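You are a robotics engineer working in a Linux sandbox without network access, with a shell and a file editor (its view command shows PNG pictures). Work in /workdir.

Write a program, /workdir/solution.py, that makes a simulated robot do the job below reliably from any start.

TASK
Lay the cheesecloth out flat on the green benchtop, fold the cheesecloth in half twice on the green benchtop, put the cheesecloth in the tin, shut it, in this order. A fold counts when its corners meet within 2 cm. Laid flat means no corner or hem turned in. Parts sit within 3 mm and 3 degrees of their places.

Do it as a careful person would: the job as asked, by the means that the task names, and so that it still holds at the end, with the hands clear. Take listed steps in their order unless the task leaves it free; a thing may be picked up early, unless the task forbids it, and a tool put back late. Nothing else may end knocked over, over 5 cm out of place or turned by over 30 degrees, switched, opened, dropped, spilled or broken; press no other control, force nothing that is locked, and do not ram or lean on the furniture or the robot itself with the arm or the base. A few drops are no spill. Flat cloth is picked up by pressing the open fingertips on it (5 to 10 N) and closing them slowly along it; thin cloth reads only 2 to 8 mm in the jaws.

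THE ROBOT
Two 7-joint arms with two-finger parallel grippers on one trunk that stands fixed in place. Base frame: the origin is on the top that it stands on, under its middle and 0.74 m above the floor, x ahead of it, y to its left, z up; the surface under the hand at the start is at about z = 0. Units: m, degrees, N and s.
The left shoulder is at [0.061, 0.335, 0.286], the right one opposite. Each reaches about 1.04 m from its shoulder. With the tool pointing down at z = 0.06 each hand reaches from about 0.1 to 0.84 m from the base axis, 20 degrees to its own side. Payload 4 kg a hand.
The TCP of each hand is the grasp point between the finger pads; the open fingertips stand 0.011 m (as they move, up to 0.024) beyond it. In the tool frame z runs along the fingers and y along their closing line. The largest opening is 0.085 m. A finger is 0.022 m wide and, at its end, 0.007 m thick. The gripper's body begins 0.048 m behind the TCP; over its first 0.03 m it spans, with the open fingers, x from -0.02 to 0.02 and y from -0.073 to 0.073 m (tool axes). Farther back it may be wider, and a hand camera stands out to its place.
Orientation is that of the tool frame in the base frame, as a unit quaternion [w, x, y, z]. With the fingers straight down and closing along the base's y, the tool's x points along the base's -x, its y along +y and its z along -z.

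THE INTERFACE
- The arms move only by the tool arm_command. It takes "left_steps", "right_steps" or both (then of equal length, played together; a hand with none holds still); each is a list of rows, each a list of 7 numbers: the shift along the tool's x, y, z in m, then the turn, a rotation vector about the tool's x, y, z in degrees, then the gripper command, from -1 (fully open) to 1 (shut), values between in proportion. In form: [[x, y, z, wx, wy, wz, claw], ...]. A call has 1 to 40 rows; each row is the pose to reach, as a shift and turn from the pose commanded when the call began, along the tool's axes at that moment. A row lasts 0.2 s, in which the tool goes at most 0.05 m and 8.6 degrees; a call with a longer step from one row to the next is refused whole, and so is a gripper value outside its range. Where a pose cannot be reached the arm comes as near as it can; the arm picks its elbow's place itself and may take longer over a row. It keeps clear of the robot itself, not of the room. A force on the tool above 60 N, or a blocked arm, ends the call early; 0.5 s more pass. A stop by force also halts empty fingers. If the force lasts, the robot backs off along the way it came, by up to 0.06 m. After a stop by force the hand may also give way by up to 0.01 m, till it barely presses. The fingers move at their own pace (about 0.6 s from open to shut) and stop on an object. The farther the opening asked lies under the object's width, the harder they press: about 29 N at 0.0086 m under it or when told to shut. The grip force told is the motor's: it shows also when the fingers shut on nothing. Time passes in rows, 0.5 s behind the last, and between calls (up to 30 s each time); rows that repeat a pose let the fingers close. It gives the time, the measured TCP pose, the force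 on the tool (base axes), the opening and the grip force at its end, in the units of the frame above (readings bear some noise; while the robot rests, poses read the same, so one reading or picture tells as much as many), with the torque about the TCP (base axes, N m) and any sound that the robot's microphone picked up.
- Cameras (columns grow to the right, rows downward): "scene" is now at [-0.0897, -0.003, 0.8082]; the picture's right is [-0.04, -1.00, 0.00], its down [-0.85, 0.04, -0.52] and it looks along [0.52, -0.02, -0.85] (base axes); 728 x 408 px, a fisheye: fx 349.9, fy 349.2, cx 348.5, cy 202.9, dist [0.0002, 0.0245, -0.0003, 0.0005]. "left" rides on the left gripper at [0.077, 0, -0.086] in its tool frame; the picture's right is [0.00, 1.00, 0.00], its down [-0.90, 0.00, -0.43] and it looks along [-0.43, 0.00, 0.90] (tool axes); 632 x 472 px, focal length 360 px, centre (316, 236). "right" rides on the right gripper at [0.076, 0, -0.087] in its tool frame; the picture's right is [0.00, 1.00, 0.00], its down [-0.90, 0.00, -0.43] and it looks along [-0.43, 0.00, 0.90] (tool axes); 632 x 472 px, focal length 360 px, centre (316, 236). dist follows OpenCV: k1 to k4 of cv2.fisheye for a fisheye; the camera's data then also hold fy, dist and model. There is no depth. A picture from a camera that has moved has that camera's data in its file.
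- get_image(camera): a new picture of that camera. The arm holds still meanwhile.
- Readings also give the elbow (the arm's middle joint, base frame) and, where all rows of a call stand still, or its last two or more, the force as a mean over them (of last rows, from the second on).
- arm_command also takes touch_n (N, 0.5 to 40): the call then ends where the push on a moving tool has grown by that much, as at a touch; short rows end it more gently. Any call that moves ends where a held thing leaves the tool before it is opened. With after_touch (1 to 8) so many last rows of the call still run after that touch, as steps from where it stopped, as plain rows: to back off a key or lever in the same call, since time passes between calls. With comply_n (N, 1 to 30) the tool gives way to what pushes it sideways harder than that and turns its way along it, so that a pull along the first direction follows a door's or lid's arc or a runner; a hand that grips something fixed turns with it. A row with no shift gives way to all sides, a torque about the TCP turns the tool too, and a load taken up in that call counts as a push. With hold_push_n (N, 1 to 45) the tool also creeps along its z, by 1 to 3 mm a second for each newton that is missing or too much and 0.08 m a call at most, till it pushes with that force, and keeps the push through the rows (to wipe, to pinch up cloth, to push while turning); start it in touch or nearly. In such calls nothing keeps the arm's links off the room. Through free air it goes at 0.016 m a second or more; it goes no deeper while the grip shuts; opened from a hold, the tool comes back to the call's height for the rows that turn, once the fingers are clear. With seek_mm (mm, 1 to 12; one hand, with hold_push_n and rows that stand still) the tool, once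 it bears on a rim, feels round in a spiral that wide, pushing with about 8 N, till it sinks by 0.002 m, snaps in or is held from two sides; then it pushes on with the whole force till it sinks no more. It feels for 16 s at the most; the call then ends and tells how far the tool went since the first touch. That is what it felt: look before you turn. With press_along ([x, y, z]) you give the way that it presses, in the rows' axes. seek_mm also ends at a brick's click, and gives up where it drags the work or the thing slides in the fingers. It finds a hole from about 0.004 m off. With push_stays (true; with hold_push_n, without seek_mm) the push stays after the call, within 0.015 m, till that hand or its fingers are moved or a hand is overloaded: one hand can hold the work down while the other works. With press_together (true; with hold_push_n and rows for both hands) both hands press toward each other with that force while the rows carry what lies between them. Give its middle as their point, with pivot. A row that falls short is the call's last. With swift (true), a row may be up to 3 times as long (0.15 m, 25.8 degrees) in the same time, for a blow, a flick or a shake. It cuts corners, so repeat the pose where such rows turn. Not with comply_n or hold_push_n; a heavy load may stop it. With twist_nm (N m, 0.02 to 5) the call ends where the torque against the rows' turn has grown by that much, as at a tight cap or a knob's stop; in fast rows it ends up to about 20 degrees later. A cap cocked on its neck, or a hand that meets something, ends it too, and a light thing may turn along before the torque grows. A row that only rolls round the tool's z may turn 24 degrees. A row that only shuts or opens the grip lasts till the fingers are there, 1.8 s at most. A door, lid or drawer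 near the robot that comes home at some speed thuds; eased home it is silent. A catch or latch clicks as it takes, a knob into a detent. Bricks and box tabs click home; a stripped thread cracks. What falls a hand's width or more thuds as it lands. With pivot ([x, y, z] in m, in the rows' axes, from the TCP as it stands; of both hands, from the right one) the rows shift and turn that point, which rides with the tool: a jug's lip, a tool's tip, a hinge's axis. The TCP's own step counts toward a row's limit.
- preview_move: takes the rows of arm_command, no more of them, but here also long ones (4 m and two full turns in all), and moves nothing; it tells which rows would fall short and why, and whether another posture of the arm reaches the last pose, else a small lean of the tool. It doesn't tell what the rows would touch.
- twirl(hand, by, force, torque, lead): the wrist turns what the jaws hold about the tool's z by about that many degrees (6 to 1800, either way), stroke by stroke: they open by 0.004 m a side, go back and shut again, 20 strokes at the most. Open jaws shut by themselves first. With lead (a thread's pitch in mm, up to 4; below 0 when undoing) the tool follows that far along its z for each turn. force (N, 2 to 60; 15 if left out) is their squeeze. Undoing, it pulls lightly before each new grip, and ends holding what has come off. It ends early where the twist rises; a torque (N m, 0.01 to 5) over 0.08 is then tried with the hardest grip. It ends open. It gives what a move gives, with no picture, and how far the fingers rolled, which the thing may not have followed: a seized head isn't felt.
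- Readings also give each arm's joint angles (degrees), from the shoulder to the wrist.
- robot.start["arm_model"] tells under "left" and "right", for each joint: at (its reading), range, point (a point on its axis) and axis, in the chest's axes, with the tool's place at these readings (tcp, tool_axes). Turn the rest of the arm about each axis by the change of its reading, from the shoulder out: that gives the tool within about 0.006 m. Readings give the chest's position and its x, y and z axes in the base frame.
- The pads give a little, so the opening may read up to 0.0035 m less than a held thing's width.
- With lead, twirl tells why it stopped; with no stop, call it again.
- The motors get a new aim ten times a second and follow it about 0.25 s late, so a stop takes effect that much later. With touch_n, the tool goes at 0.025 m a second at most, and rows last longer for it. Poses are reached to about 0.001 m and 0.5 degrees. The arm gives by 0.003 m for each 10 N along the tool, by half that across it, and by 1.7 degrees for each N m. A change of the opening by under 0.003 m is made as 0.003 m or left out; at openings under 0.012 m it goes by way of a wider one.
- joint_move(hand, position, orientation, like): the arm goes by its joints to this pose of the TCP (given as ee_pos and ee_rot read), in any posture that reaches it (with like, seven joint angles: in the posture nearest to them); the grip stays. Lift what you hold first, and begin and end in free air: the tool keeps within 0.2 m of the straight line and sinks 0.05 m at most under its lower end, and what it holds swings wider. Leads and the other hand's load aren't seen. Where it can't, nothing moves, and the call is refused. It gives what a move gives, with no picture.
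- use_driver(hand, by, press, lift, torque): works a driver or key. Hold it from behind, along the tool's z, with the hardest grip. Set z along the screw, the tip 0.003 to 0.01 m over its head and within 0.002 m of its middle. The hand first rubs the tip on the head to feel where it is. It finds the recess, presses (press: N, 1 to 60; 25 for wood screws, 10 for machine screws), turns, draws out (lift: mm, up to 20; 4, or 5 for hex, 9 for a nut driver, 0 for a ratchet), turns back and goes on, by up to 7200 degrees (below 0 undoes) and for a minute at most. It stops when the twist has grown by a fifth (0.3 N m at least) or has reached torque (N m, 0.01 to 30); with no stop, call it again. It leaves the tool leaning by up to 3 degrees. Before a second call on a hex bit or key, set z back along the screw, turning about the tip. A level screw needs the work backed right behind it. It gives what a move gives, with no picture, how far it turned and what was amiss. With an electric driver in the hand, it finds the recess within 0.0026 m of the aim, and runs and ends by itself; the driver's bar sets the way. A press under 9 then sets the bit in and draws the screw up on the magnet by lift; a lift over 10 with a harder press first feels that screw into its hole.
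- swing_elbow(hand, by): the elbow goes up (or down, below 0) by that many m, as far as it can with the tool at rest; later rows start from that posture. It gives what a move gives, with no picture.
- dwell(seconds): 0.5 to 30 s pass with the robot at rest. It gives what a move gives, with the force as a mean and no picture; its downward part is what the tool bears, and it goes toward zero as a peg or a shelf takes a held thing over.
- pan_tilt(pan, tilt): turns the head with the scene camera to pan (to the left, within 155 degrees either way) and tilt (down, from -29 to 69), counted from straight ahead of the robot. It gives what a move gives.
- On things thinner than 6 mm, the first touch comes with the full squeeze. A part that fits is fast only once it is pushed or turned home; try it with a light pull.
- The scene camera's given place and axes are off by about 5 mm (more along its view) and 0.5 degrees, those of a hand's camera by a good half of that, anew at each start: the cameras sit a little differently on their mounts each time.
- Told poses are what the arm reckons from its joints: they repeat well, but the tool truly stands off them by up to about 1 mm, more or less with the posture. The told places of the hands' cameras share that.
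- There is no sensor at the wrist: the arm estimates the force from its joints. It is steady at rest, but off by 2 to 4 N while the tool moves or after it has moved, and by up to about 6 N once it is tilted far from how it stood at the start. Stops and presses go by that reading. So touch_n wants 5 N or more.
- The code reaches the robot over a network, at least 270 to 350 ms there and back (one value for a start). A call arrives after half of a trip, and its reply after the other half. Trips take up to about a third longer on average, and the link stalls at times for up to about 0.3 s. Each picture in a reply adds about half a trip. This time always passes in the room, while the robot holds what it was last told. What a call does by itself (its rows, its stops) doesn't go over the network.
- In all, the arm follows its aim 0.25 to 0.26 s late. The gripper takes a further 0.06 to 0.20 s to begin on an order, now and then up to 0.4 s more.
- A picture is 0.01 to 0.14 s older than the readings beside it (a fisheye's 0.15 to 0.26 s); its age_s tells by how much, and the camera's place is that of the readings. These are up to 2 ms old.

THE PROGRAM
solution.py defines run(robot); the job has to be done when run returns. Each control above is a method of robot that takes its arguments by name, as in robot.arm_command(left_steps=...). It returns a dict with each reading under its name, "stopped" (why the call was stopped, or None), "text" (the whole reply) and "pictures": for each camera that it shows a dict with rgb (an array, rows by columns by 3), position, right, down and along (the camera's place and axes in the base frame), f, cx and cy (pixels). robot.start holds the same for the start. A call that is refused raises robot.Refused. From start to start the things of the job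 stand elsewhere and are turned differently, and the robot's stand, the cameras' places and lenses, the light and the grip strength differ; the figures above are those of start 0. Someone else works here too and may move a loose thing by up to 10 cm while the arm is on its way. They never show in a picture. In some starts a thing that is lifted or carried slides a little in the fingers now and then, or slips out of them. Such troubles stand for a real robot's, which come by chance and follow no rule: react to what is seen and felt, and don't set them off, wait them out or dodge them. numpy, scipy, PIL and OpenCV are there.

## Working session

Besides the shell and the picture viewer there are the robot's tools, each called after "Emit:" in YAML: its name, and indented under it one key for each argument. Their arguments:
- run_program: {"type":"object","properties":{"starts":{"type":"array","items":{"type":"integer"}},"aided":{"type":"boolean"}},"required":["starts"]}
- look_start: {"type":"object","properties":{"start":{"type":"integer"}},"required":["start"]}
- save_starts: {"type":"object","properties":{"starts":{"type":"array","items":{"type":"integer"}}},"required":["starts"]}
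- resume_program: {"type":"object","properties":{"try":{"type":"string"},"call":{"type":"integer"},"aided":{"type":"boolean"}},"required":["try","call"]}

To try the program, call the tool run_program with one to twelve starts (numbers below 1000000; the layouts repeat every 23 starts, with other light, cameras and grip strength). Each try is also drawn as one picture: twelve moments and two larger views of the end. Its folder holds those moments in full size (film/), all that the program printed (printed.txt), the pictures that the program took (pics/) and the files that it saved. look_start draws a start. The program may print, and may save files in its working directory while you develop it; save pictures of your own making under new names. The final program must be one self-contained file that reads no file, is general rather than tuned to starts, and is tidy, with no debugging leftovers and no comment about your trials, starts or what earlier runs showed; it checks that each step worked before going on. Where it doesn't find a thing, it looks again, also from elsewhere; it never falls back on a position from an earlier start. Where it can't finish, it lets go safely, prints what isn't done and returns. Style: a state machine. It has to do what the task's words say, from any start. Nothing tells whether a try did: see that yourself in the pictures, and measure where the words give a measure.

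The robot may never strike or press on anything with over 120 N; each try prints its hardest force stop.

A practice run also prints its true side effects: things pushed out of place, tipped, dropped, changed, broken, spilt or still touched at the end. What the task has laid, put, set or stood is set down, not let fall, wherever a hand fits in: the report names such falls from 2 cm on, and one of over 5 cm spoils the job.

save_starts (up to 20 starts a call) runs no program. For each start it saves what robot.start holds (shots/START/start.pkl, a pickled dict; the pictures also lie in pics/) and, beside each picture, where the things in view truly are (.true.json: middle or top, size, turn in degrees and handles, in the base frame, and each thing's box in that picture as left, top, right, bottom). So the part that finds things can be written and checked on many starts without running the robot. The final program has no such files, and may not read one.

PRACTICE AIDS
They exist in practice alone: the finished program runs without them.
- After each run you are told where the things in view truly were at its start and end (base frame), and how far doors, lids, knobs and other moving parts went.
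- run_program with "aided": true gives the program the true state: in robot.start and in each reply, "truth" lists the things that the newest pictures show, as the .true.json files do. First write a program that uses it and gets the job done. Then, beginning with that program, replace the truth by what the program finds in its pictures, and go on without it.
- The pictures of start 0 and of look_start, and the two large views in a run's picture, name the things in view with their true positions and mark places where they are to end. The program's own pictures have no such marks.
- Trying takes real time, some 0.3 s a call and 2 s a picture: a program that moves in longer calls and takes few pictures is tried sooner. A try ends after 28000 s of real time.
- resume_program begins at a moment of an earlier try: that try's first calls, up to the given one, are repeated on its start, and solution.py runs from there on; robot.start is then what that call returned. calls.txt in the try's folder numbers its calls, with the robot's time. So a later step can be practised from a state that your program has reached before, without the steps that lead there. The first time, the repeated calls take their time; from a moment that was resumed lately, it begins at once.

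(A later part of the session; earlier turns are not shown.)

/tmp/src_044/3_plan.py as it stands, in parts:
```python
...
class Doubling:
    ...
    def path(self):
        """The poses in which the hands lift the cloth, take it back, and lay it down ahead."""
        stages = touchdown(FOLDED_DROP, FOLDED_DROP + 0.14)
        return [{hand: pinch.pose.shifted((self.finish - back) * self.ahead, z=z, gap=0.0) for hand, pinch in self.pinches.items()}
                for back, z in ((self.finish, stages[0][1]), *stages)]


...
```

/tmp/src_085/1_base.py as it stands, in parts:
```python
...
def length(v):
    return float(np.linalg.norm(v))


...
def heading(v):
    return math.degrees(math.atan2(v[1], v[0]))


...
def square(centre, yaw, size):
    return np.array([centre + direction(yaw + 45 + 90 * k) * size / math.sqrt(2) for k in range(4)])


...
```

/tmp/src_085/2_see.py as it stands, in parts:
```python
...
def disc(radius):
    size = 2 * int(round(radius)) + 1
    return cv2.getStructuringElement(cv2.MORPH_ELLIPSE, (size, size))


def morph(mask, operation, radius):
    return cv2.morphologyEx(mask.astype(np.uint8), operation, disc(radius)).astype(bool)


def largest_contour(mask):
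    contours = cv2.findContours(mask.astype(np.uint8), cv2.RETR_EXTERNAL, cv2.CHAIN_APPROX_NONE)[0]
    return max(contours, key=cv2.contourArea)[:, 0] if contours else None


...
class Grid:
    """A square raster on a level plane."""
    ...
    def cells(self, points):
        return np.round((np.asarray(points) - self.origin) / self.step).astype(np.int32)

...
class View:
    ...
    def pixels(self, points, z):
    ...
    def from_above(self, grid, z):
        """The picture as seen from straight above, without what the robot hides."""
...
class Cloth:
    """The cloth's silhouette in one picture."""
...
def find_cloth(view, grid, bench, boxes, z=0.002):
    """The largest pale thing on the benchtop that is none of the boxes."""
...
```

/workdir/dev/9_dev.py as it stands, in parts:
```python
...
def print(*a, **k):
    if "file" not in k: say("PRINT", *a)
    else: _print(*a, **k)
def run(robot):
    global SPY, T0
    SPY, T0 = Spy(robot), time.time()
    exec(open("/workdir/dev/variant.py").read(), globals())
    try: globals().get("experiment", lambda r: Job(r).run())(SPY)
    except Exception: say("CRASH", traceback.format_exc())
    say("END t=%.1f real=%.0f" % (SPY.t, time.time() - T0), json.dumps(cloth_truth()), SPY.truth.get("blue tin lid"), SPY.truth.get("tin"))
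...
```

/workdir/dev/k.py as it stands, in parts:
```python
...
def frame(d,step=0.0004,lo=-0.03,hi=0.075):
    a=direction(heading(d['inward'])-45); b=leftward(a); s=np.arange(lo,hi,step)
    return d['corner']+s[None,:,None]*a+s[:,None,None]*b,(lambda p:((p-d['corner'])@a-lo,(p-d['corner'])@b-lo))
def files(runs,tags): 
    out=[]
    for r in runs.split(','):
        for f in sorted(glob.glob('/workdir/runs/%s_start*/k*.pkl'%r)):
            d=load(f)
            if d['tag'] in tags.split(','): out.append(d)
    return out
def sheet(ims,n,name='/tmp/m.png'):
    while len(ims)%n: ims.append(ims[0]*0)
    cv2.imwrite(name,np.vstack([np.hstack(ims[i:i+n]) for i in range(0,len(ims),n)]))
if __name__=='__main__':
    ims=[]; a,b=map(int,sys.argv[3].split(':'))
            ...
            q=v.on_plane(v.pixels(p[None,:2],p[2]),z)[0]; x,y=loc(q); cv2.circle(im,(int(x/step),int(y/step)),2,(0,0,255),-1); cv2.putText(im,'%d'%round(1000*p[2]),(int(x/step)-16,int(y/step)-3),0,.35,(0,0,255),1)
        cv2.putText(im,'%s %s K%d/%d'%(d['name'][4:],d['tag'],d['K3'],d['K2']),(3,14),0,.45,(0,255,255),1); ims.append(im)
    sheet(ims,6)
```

View /tmp/m.png

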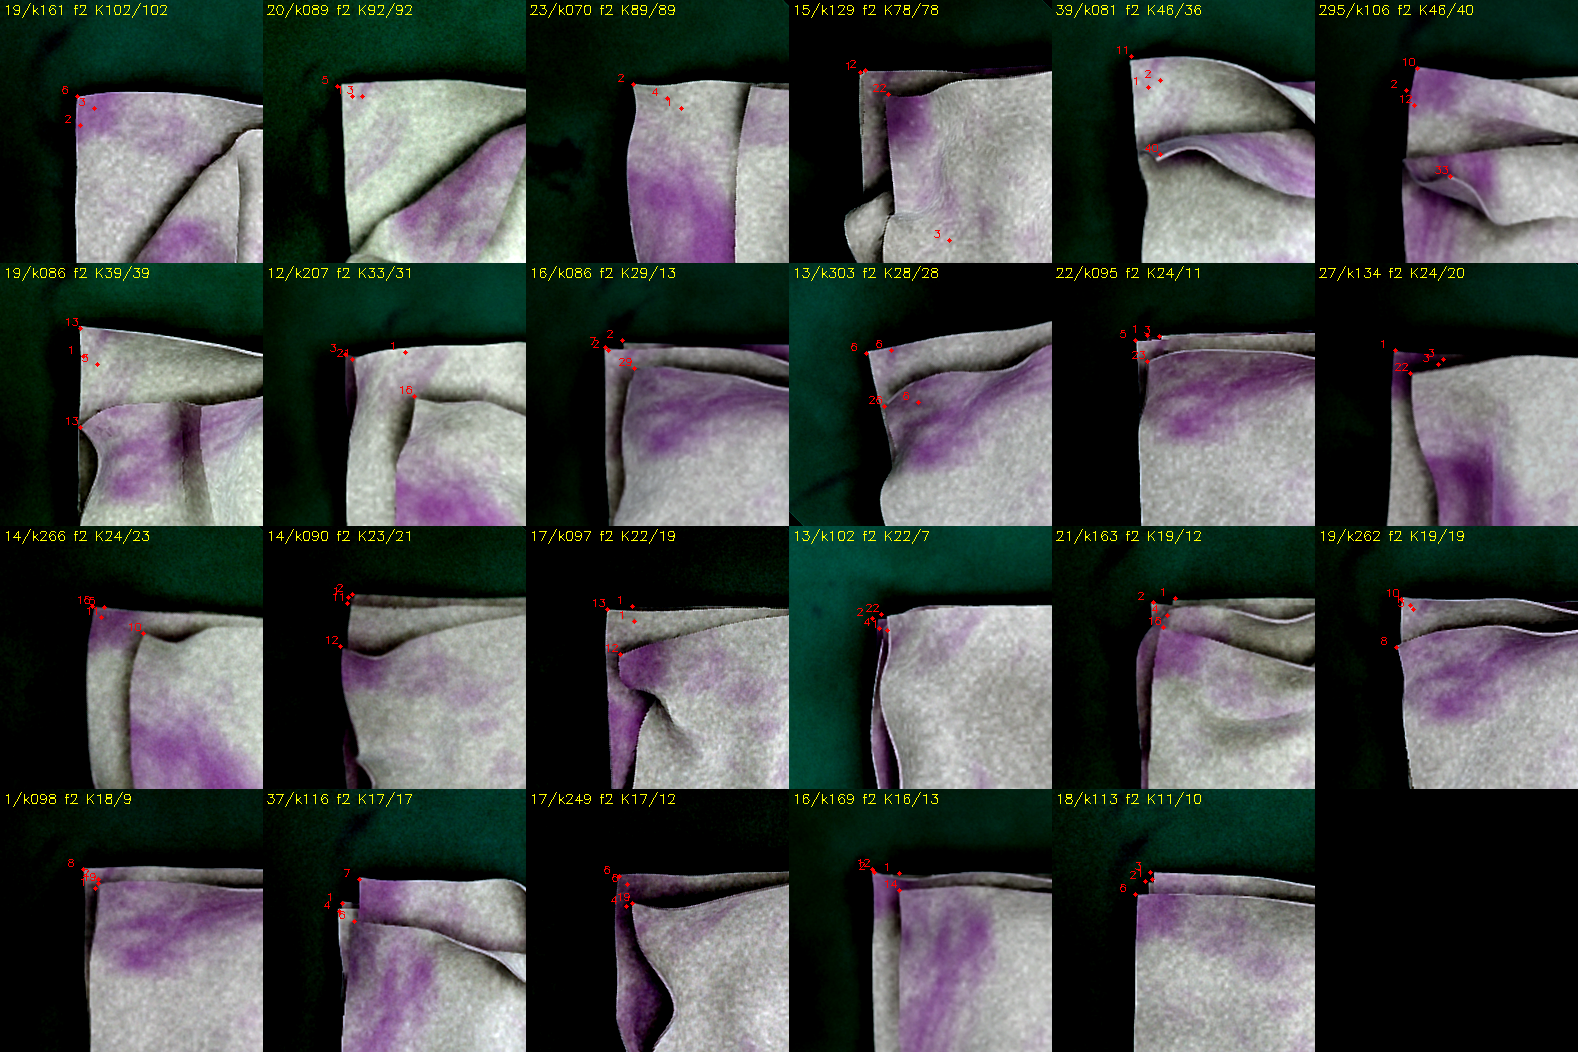

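```bash
cd /workdir; ls runs | awk -F_ '{print $1}' | uniq -c | tail -45 | tr '\n' ' '; echo; cat dev/g2.py; python3 dev/g2.py 072; grep -h "VARY" runs/07[0-9]_start*/log.txt | sort | uniq -c | sort -rn | head -40
```

```text
      1 048       1 049       1 050       1 051       1 052       1 053       1 054       1 055       1 056      12 057       1 058       1 059       1 060       1 061       1 062       1 063       1 064       1 065       1 066       1 067       1 068       1 069       1 070      12 071      12 072      12 073      12 074      12 075      12 076      12 077       1 078       1 079       1 080       1 081       1 082       1 083      12 084       1 085      12 086      12 087      12 088       1 089       1 090       1 091       1 092 
import glob,re,json,sys,numpy as np
# per fold 2: offsets of the four layers (bottom, second, third, top) in (along fold 2, toward loose edge, z)
def tr(l): return np.array(json.loads(l[l.index('{"own'):])['own_corners'])
for run in sys.argv[1].split(','):
  for d in sorted(glob.glob('/workdir/runs/%s_start*'%run), key=lambda s:int(s.split('start')[-1])):
    L=open(d+'/log.txt').read().split('\n'); flat=None; last=None
    for i,l in enumerate(L):
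        if l.startswith('  TRUE') and 'own' in l: last=tr(l)
        if l.startswith('STATE fold_once'):
            flat=last
            try: held1=tr(next(x for x in L[i:i+16] if x.startswith('  RELEASED')))
            except StopIteration: continue
            mv=np.linalg.norm(held1[:,:2]-flat[:,:2],axis=1)>0.2
        if l.startswith('STATE fold_again'):
            s=last; seg=L[i+1:]; seg=seg[:next((k for k,x in enumerate(seg) if x.startswith('STATE')),len(seg))]
            op=[x.split()[1] for x in seg if x.startswith('  OPENING')]; vary=[x[7:] for x in seg if x.startswith('  VARY')]
            try: h=tr(next(x for x in seg if x.startswith('  HELD'))); r=tr(next(x for x in seg if x.startswith('  RELEASED')))
            except StopIteration: print(d[-11:],'no release',op); continue
            m2=np.linalg.norm(r[:,:2]-s[:,:2],axis=1)>0.15
            try: order=[np.flatnonzero(a&b)[0] for a,b in ((~mv,~m2),(mv,~m2),(mv,m2),(~mv,m2))]
            except IndexError: print(d[-11:],'odd',op); continue
            u=(s[~m2].mean(0)-s[m2].mean(0))[:2]; u/=np.linalg.norm(u); v=np.array([-u[1],u[0]]); v*=np.sign(v@(flat[~mv].mean(0)-flat[mv].mean(0))[:2])
            o=r[order[:2],:2].mean(0); f=lambda c:' '.join('(%4d%4d%3d)'%(1000*(p[:2]-o)@u,1000*(p[:2]-o)@v,1000*p[2]) for p in c)
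            D=r[:,None]-r[None]; pre=(s[order[3]]-s[order[2]])[:2]; sh=(o-s[order[:2],:2].mean(0))
            print('%-12s'%d.split('/')[-1].replace('start',''),'%-10s'%','.join(op),'pre(%3d%3d)'%(-1000*pre@u,1000*pre@v),'base(%3d%3d)'%(1000*sh@u,1000*sh@v),'held',f(h[order[2:]]),'| end',f(r[order]),'K%d/%d'%(1000*np.linalg.norm(D,axis=2).max(),1000*np.linalg.norm(D[...,:2],axis=2).max()),*vary)
072_0                   pre( -2 -3) base( -2  0) held ( -12   9 13) (-104-146 15) | end (   3   5  1) (  -3  -5  6) (   4  20 15) (-102-145 12) K198/198
072_4                   pre(  2 -3) base( -6  3) held (  -5 -10 32) (  -9  -5 13) | end (  10  -7  1) ( -10   7  1) (  23   7  8) (  -8  -2 22) K36/34
072_8                   pre( -2 -2) base( -3  0) held ( -15   2 13) (-129-154 21) | end (   1   1  3) (  -1  -1  5) (  13   5 18) (-124-156 20) K213/213
072_9                   pre( -4  5) base(-15  8) held (   6  -4 36) (   7   3 24) | end (  12   4  2) ( -12  -4  4) (  47   1  1) (  29   6  1) K59/59
072_11                  pre(  1 -7) base(-11 -2) held (  -5   9 17) ( -87-153 21) | end (   3  -7  1) (  -3   7  1) (  19  12 14) ( -88-155 17) K198/198
072_13                  pre(  7  6) base(-13 10) held (  -1 -10 22) (  -1 -14 24) | end (  -2  -1  1) (   2   1  3) (  30 -18  9) (  23 -26 12) K38/37
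072_14                  pre(  7 21) base(  0 -6) held (  -9 -32 26) (  -8   1 25) | end (   8  -1  1) (  -8   1  2) (  16  -7  1) (   4   3 16) K27/27
072_17                  pre(  0 -2) base(  9 -8) held ( -21  15 17) ( -21   8 20) | end (   2  -9  1) (  -2   9  4) (  17  12 15) (   9   4  7) K30/26
     18   VARY {'tag': 'lean'}
     13   VARY {'tag': 'under'}
      8   VARY fold_once {'tag': 'B', 'push': 14, 'slide': 0, 'sweep': 0.02, 'reach': 0.055, 'short': 0.018}
      8   VARY fold_again {'tag': 'b44', 'bite': 0.044, 'tilt': 2, 'push': 10, 'short': 0.040999999999999995, 'sweep': 0.044, 'height': 0.08, 'rock': 0}
      7   VARY fold_once {'tag': 'C', 'push': 7, 'tilt': 2, 'slide': 0, 'sweep': 0.02, 'reach': 0, 'short': 0.018}
      7   VARY fold_once {'tag': 'A', 'push': 14, 'slide': 0.0175, 'sweep': 0, 'reach': 0, 'short': 0.016}
      5   VARY fold_once {'margin': 0.045, 'back': 0}
      5   VARY fold_again {'tag': 'lo3', 'height': 0.06, 'shares': (0.33,)}
      5   VARY fold_again {'tag': 'lo', 'height': 0.06, 'shares': (0.45,)}
      5   VARY fold_again {'tag': 'hi3', 'height': 0.13, 'shares': (0.33,)}
      5   VARY fold_again {'tag': 'b58', 'bite': 0.058, 'tilt': 2, 'push': 10, 'short': 0.055, 'sweep': 0.058, 'height': 0.08, 'rock': 0}
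      5   VARY fold_again {'F_SWEEP': 0.0, 'F_SLIDE': 0.0175}
      4   VARY fold_once {'margin': 0.045, 'back': -1}
      4   VARY fold_once {'margin': 0.02, 'back': -1}
      4   VARY fold_once {'F1_HEIGHT': 0.165, 'F1_SWEEP': 0.0, 'F1_SLIDE': 0.0175, 'F1_LEAN': 0}
      3   VARY stow {'tag': 'K78', 'shares': (0,), 'bite': 0.078, 'tilt': 2.5, 'push': 12, 'sweep': 0.045}
      3   VARY stow {'tag': 'K50', 'shares': (0,), 'bite': 0.05, 'tilt': 3, 'push': 14, 'sweep': 0.02}
      3   VARY fold_once {'F1_HEIGHT': 0.165, 'F1_SWEEP': 0.03, 'F1_SLIDE': 0.0, 'F1_LEAN': 0}
      3   VARY fold_once {'F1_HEIGHT': 0.135, 'F1_SWEEP': 0.03, 'F1_SLIDE': 0.0, 'F1_LEAN': 0}
      3   VARY fold_once {'F1_HEIGHT': 0.135, 'F1_SWEEP': 0.0, 'F1_SLIDE': 0.0175, 'F1_LEAN': 0}
      3   VARY fold_again {'tag': 'hi', 'height': 0.13, 'shares': (0.45,)}
      3   VARY fold_again {'F_SWEEP': 0.025, 'F_SLIDE': 0.0}
      2   VARY stow {'tag': 'K64', 'shares': (0,), 'bite': 0.064, 'tilt': 3, 'push': 12, 'sweep': 0.035}
      2   VARY stow {'tag': 'Df', 'shares': (0.45,), 'bite': 0.04, 'STOW_SIDE': 0, 'STOW_FLIP': True, 'push': 7, 'tilt': 1.5, 'rock': 4}
      1   VARY {'tag': 'sq30'}
      1   VARY stow {'tag': 'K', 'shares': (0,), 'bite': 0.05, 'STOW_FLIP': False, 'push': 7, 'tilt': 1.5, 'rock': 4}
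      1   VARY stow {'tag': 'Dn', 'shares': (0.45,), 'bite': 0.04, 'STOW_SIDE': 0, 'STOW_FLIP': False, 'push': 7, 'tilt': 1.5, 'rock': 4}
      1   VARY stow {'tag': 'Cf', 'shares': (0.45,), 'bite': 0.04, 'STOW_SIDE': 1, 'STOW_FLIP': True, 'push': 7, 'tilt': 1.5, 'rock': 4}
      1   VARY stow {'STOW_BITE': 0.05, 'STOW_TILT': 6, 'STOW_SWEEP': 0.02}
```

```bash
cd /workdir; ls runs/072_start*/ | head -40; ls /tmp/src_*  -d; cat dev/vs.py; cat dev/pick.py
```

```text
runs/072_start0/:
c01.pkl
c02.pkl
c03.pkl
c04.pkl
c05.pkl
calls.txt
film
film.png
log.txt
pics
printed.txt
solution.py
v01_cloth.png
v02_cloth.png
v03_cloth.png
v04_cloth.png
v05_cloth.png

runs/072_start1/:
c01.pkl
c02.pkl
c03.pkl
c04.pkl
c05.pkl
c06.pkl
c07.pkl
c08.pkl
c09.pkl
calls.txt
film
film.png
log.txt
pics
printed.txt
solution.py
v01_cloth.png
v02_cloth.png
v03_cloth.png
v04_cloth.png
/tmp/src_042
/tmp/src_044
/tmp/src_070
/tmp/src_071
/tmp/src_073
/tmp/src_085
import cv2,glob,numpy as np,sys
fs=[f for r in sys.argv[1].split(',') for f in sorted(glob.glob('/workdir/runs/%s*/v*.png'%r))]; W=int(sys.argv[2]); N=int(sys.argv[3])
ims=[cv2.resize(np.uint8(np.clip((np.float32(cv2.imread(f)[110:-110,110:-110])-60)*1.6,0,255)),(W,W)) for f in fs]; ims+=[ims[0]*0]*(-len(ims)%N)
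cv2.imwrite('/tmp/m.png',np.vstack([np.hstack(ims[k:k+N]) for k in range(0,len(ims),N)]))
import sys, cv2, numpy as np, glob, re
# pick.py RUN state cell ncols offsets(comma) [crop] : pictures after that state
run, kind, W, N = sys.argv[1], sys.argv[2], int(sys.argv[3]), int(sys.argv[4]); offs=[int(x) for x in sys.argv[5].split(',')]; crop=int(sys.argv[6]) if len(sys.argv)>6 else 0
cells=[]
for d in sorted(glob.glob('/workdir/runs/%s_*'%run), key=lambda s:int(s.split('start')[-1])):
    n=0
    for l in open(d+'/log.txt'):
        if l.startswith('  TRUE'): n+=1
        if l.startswith('STATE '+kind):
            fs=sorted(glob.glob(d+'/v*.png'))
            for o in offs:
                im=np.zeros((W,W,3),np.uint8)
                if 0<=n-1+o<len(fs):
                    im=cv2.imread(fs[n-1+o]); k=(len(im)-crop)//2 if crop else 0
                    im=cv2.resize(im[k:len(im)-k,k:len(im)-k] if k>0 else im,(W,W),interpolation=cv2.INTER_AREA)
                    cv2.putText(im,d.split('start')[-1]+':'+fs[n-1+o].split('/')[-1][1:3],(3,14),0,0.45,(0,255,255),1)
                cells.append(im)
cells+=[np.zeros((W,W,3),np.uint8)]*(-len(cells)%N)
cv2.imwrite('/tmp/m.png',np.vstack([np.hstack(cells[k:k+N]) for k in range(0,len(cells),N)]))
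```

```bash
cd /workdir; cat > dev/edge.py <<'E'
import sys; sys.path.insert(0,'/workdir/dev')
from k import *
def edges(d, z, reach=0.13, step=0.0005):
    v=d['view']; P,loc=frame(d,step,-0.03,reach); w=v.pixels(P,z).astype(np.float32)
    rgb=np.log(np.float32(d['rgb'])+3); valid=np.ones(rgb.shape[:2],np.float32); valid[int(.595*len(valid)):]=0
    ok=cv2.remap(valid,w,None,cv2.INTER_LINEAR)>0.99
    return cv2.remap(rgb,w,None,cv2.INTER_CUBIC),ok,loc
if __name__=='__main__':
    ims=[]; a,b=map(int,sys.argv[3].split(':'))
    for d in sorted(files(sys.argv[1],sys.argv[2]),key=lambda d:-d['K2'])[a:b]:
        L,ok,loc=edges(d,0.009,0.1); g=L[...,0]*0.5+L[...,2]*0.3+L[...,1]*0.2
        s=cv2.GaussianBlur(g,(0,0),1.3); G=np.hypot(cv2.Sobel(s,cv2.CV_32F,1,0),cv2.Sobel(s,cv2.CV_32F,0,1))/8
        print(d['name'],int(d['K2']),np.round(np.percentile(G[130:,130:][ok[130:,130:]],[25,50,90]),4))
        im=cv2.cvtColor(np.uint8(np.clip(G*255/0.04,0,255))*ok,cv2.COLOR_GRAY2BGR)
        cv2.putText(im,'%s %s K%d/%d'%(d['name'][4:],d['tag'],d['K3'],d['K2']),(3,14),0,.45,(0,255,255),1); ims.append(im)
    sheet(ims,6)
E
python3 dev/edge.py 087,088 f2 0:24
```

```text
087/19/k161 102 [0.0054 0.0089 0.03  ]
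087/20/k089 92 [0.0046 0.0074 0.0197]
088/23/k070 89 [0.0044 0.0075 0.0176]
087/15/k129 78 [0.0044 0.0069 0.0128]
088/295/k106 40 [0.0048 0.0078 0.0217]
087/19/k086 39 [0.0045 0.0074 0.0178]
088/39/k081 36 [0.0051 0.0085 0.0271]
087/12/k207 31 [0.0044 0.0069 0.0145]
087/13/k303 28 [0.0038 0.0059 0.0109]
087/14/k266 23 [0.0037 0.0059 0.0121]
087/14/k090 21 [0.0038 0.006  0.0114]
088/27/k134 20 [0.0029 0.005  0.0114]
087/17/k097 19 [0.005  0.0078 0.0147]
087/19/k262 19 [0.0039 0.0063 0.0116]
088/37/k116 17 [0.0061 0.0107 0.0529]
087/16/k086 13 [0.0039 0.006  0.0119]
087/16/k169 13 [0.0035 0.0055 0.0103]
087/21/k163 12 [0.0044 0.0071 0.0146]
087/17/k249 12 [0.0052 0.0081 0.0148]
087/22/k095 11 [0.0041 0.0064 0.0116]
087/18/k113 10 [0.0046 0.007  0.013 ]
087/1/k098 9 [0.0036 0.0056 0.0105]
087/13/k102 7 [0.0045 0.0069 0.0129]
```

View /tmp/m.png

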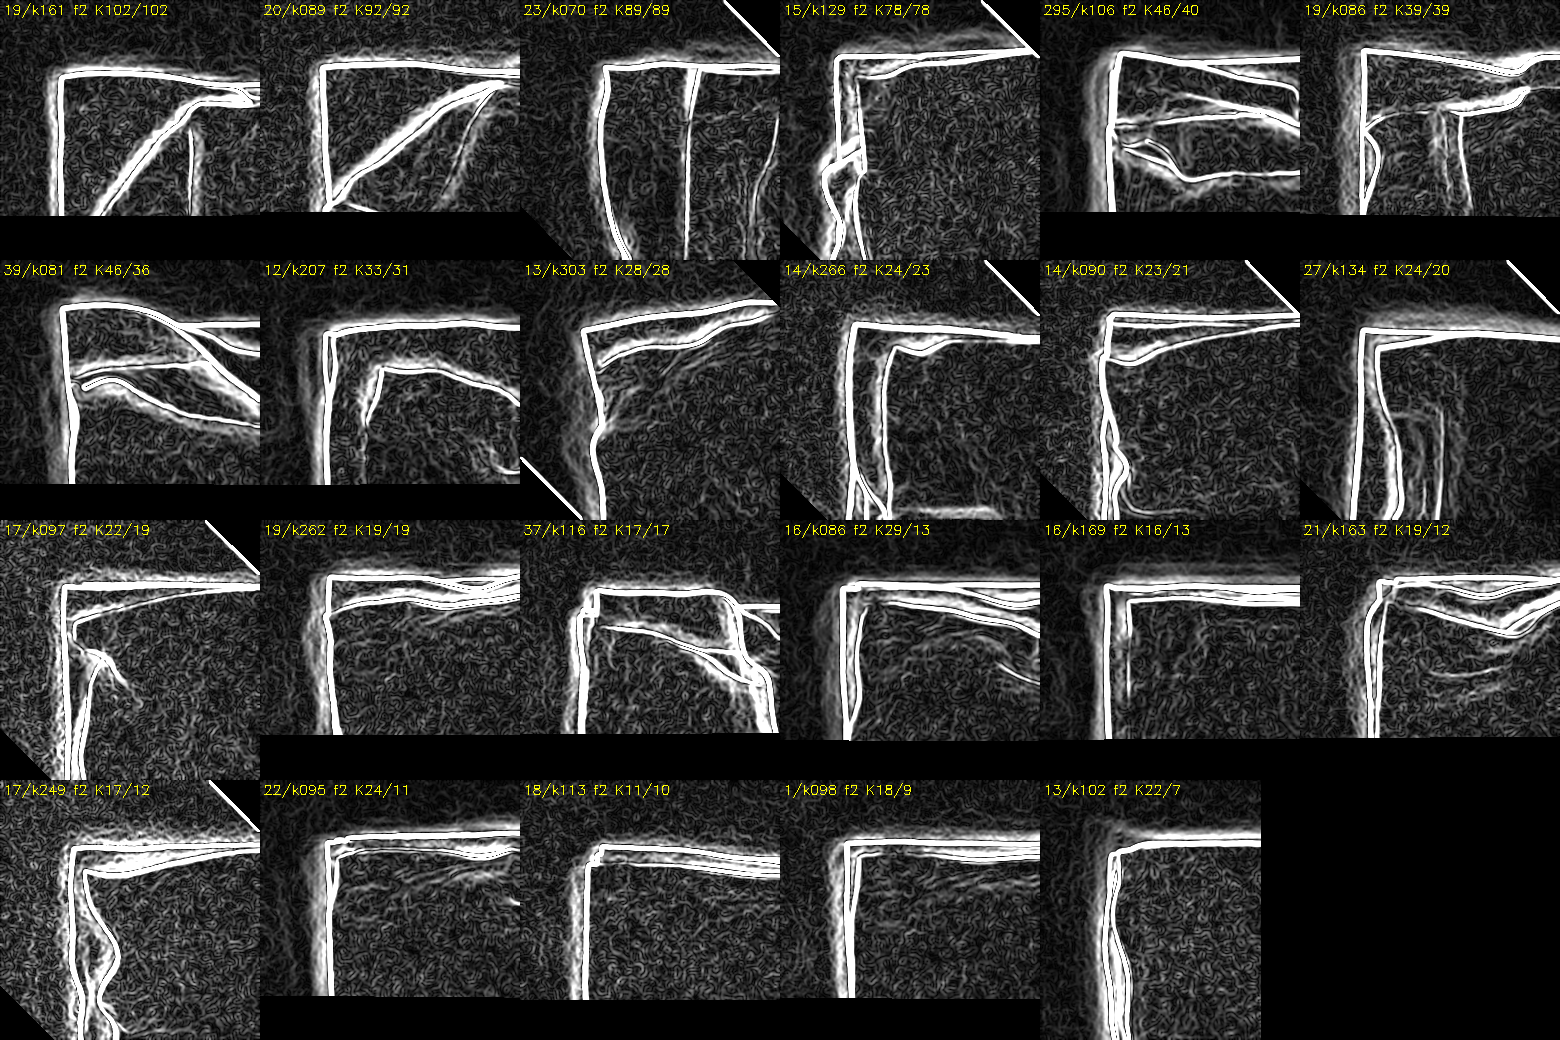

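```bash
cd /workdir; cat > dev/top.py <<'E'
import sys; sys.path.insert(0,'/workdir/dev')
from k import *
def top_layer(cloth, outward):
    grid=cloth.grid; cell=0.001/grid.step
    seen=cloth.seen
    light=cv2.GaussianBlur(np.ascontiguousarray(seen.light+0.5*seen.not_red-0.3*seen.not_blue),(0,0),0.5*cell)
    slope=np.hypot(*np.gradient(light))*cell
    inside=cloth.mask&morph(seen.valid,cv2.MORPH_ERODE,2*cell)
    grain=np.median(slope[inside])
    _,labels,stats,_=cv2.connectedComponentsWithStats(np.uint8(slope>LOW*grain))
    strong=np.bincount(labels[slope>HIGH*grain],minlength=len(stats))
    lines=(strong*grid.step**2>2e-6)[labels]&(labels>0)
    free=inside&~lines
    _,labels,stats,_=cv2.connectedComponentsWithStats(np.uint8(morph(free,cv2.MORPH_ERODE,R*cell)))
    top=labels==1+stats[1:,cv2.CC_STAT_AREA].argmax()
    for _ in range(int((R*1.42+1)*cell)): top=cv2.dilate(np.uint8(top),np.ones((3,3),np.uint8) if _%2 else disc(1)).astype(bool)&free
    tip=max(cloth.outline,key=lambda p:p@outward)
    pts=grid.points[top]; own=pts[np.linalg.norm(pts-tip,axis=1).argmin()]
    own=pts[(pts@outward).argmax()]
    deep=morph(cloth.mask,cv2.MORPH_ERODE,30*cell)&inside
    return tip,own,morph(top,cv2.MORPH_CLOSE,3*cell)[deep].mean(),top,lines,grain
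LOW,HIGH,R=2.8,4.5,5
if __name__=='__main__':
    ims=[]; a,b=map(int,sys.argv[3].split(':'))
    for d in sorted(files(sys.argv[1],sys.argv[2]),key=lambda d:-d['K2'])[a:b]:
        v=d['view']; grid=Grid(d['corner']+0.06*d['inward'],0.11,0.0005); z=0.009 if d['tag'][:2]=='f2' else 0.005 if d['tag'][:2]=='f1' else 0.012
        if d['tag'][0]=='f':
            cloth=find_cloth(v,grid,square(d['corner'],0,1.0),[],z)
        else:
            seen=v.from_above(grid,z); w=cv2.GaussianBlur(seen.not_blue-1.2*seen.not_red,(0,0),3); q=d['corner']+0.04*d['inward']; near=(np.linalg.norm(grid.points-d['corner'],axis=-1)<0.06)&seen.valid&~seen.green
            lo,hi=np.percentile(w[near],(15,90)); cloth=Cloth(grid,seen,largest_contour(morph((w>(lo+hi)/2)&seen.valid,cv2.MORPH_OPEN,6)))
        tip,own,cover,top,lines,grain=top_layer(cloth,-d['inward'])
        print('%-14s %-5s K%3d/%3d D %3d cover %.2f grain %.4f'%(d['name'],d['tag'],d['K3'],d['K2'],1000*length(tip-own),cover,grain))
        im=cv2.cvtColor(np.uint8(np.clip((np.exp(cloth.seen.light-np.median(cloth.seen.light[top]))-0.4)*300,0,255)*cloth.seen.valid),cv2.COLOR_GRAY2BGR); im[lines,0]=255; im[lines,1]//=2; im[top,2]//=2
        for p,c in((tip,(0,255,255)),(own,(0,0,255))): cv2.circle(im,tuple(map(int,grid.cells(p))),4,c,-1)
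        c=grid.cells(d['corner']); M=cv2.getRotationMatrix2D(tuple(map(float,c)),heading(d['inward'])-45,0.8); M[:,2]+=np.array([50,50])-c; im=cv2.warpAffine(im,M,(260,260))
        cv2.putText(im,'%s %s K%d/%d D%d c%.2f'%(d['name'][4:],d['tag'],d['K3'],d['K2'],1000*length(tip-own),cover),(3,14),0,.42,(0,255,255),1); ims.append(im)
    sheet(ims,6)
E
python3 dev/top.py 087,088 f2,f2s0,f2s1,f2b 0:48
```

```text
087/19/k171    f2s0  K114/114 D  74 cover 0.68 grain 0.0170
087/19/k161    f2    K102/102 D  66 cover 0.39 grain 0.0204
087/20/k099    f2s0  K 95/ 95 D  66 cover 0.85 grain 0.0168
087/20/k089    f2    K 92/ 92 D  59 cover 0.85 grain 0.0169
088/23/k070    f2    K 89/ 89 D  47 cover 0.88 grain 0.0154
087/15/k139    f2s1  K 79/ 79 D   1 cover 1.00 grain 0.0149
087/15/k129    f2    K 78/ 78 D  13 cover 1.00 grain 0.0156
087/16/k096    f2s0  K 60/ 60 D   1 cover 0.78 grain 0.0148
088/295/k106   f2    K 46/ 40 D  38 cover 0.51 grain 0.0198
087/13/k313    f2s1  K 39/ 39 D  15 cover 1.00 grain 0.0118
087/19/k098    f2s1  K 39/ 39 D  39 cover 1.00 grain 0.0140
087/19/k086    f2    K 39/ 39 D  59 cover 0.83 grain 0.0171
088/39/k081    f2    K 46/ 36 D  41 cover 0.11 grain 0.0179
087/12/k207    f2    K 33/ 31 D   5 cover 0.57 grain 0.0167
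087/13/k303    f2    K 28/ 28 D  22 cover 1.00 grain 0.0128
087/12/k217    f2s1  K 31/ 28 D  31 cover 0.96 grain 0.0152
088/23/k078    f2b   K 23/ 23 D   2 cover 1.00 grain 0.0143
087/14/k266    f2    K 24/ 23 D  23 cover 0.78 grain 0.0141
087/14/k090    f2    K 23/ 21 D  22 cover 1.00 grain 0.0127
087/14/k276    f2s1  K 21/ 21 D  22 cover 0.79 grain 0.0138
087/21/k173    f2s0  K 21/ 20 D   8 cover 1.00 grain 0.0142
088/27/k134    f2    K 24/ 20 D  13 cover 0.91 grain 0.0100
087/17/k097    f2    K 22/ 19 D  19 cover 1.00 grain 0.0161
087/19/k272    f2s1  K 19/ 19 D  10 cover 1.00 grain 0.0145
087/19/k262    f2    K 19/ 19 D  18 cover 1.00 grain 0.0152
088/37/k116    f2    K 17/ 17 D  15 cover 0.44 grain 0.0184
087/14/k101    f2s0  K 18/ 15 D  14 cover 1.00 grain 0.0128
087/17/k107    f2s0  K 19/ 15 D  13 cover 1.00 grain 0.0166
087/16/k086    f2    K 29/ 13 D  12 cover 1.00 grain 0.0156
087/18/k124    f2s1  K 14/ 13 D   2 cover 1.00 grain 0.0152
087/22/k106    f2s1  K 24/ 13 D   5 cover 1.00 grain 0.0152
087/16/k169    f2    K 16/ 13 D  14 cover 0.96 grain 0.0148
087/16/k180    f2s1  K 13/ 13 D  13 cover 1.00 grain 0.0136
087/17/k259    f2s1  K 13/ 12 D  10 cover 1.00 grain 0.0167
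087/21/k163    f2    K 19/ 12 D   7 cover 1.00 grain 0.0162
087/17/k249    f2    K 17/ 12 D  15 cover 1.00 grain 0.0177
087/13/k112    f2s0  K 16/ 11 D   1 cover 1.00 grain 0.0143
087/22/k095    f2    K 24/ 11 D   9 cover 1.00 grain 0.0162
087/18/k113    f2    K 11/ 10 D   2 cover 1.00 grain 0.0159
087/1/k108     f2s1  K 21/ 10 D   6 cover 1.00 grain 0.0132
087/1/k098     f2    K 18/  9 D   9 cover 1.00 grain 0.0138
087/13/k102    f2    K 22/  7 D   4 cover 1.00 grain 0.0150
```

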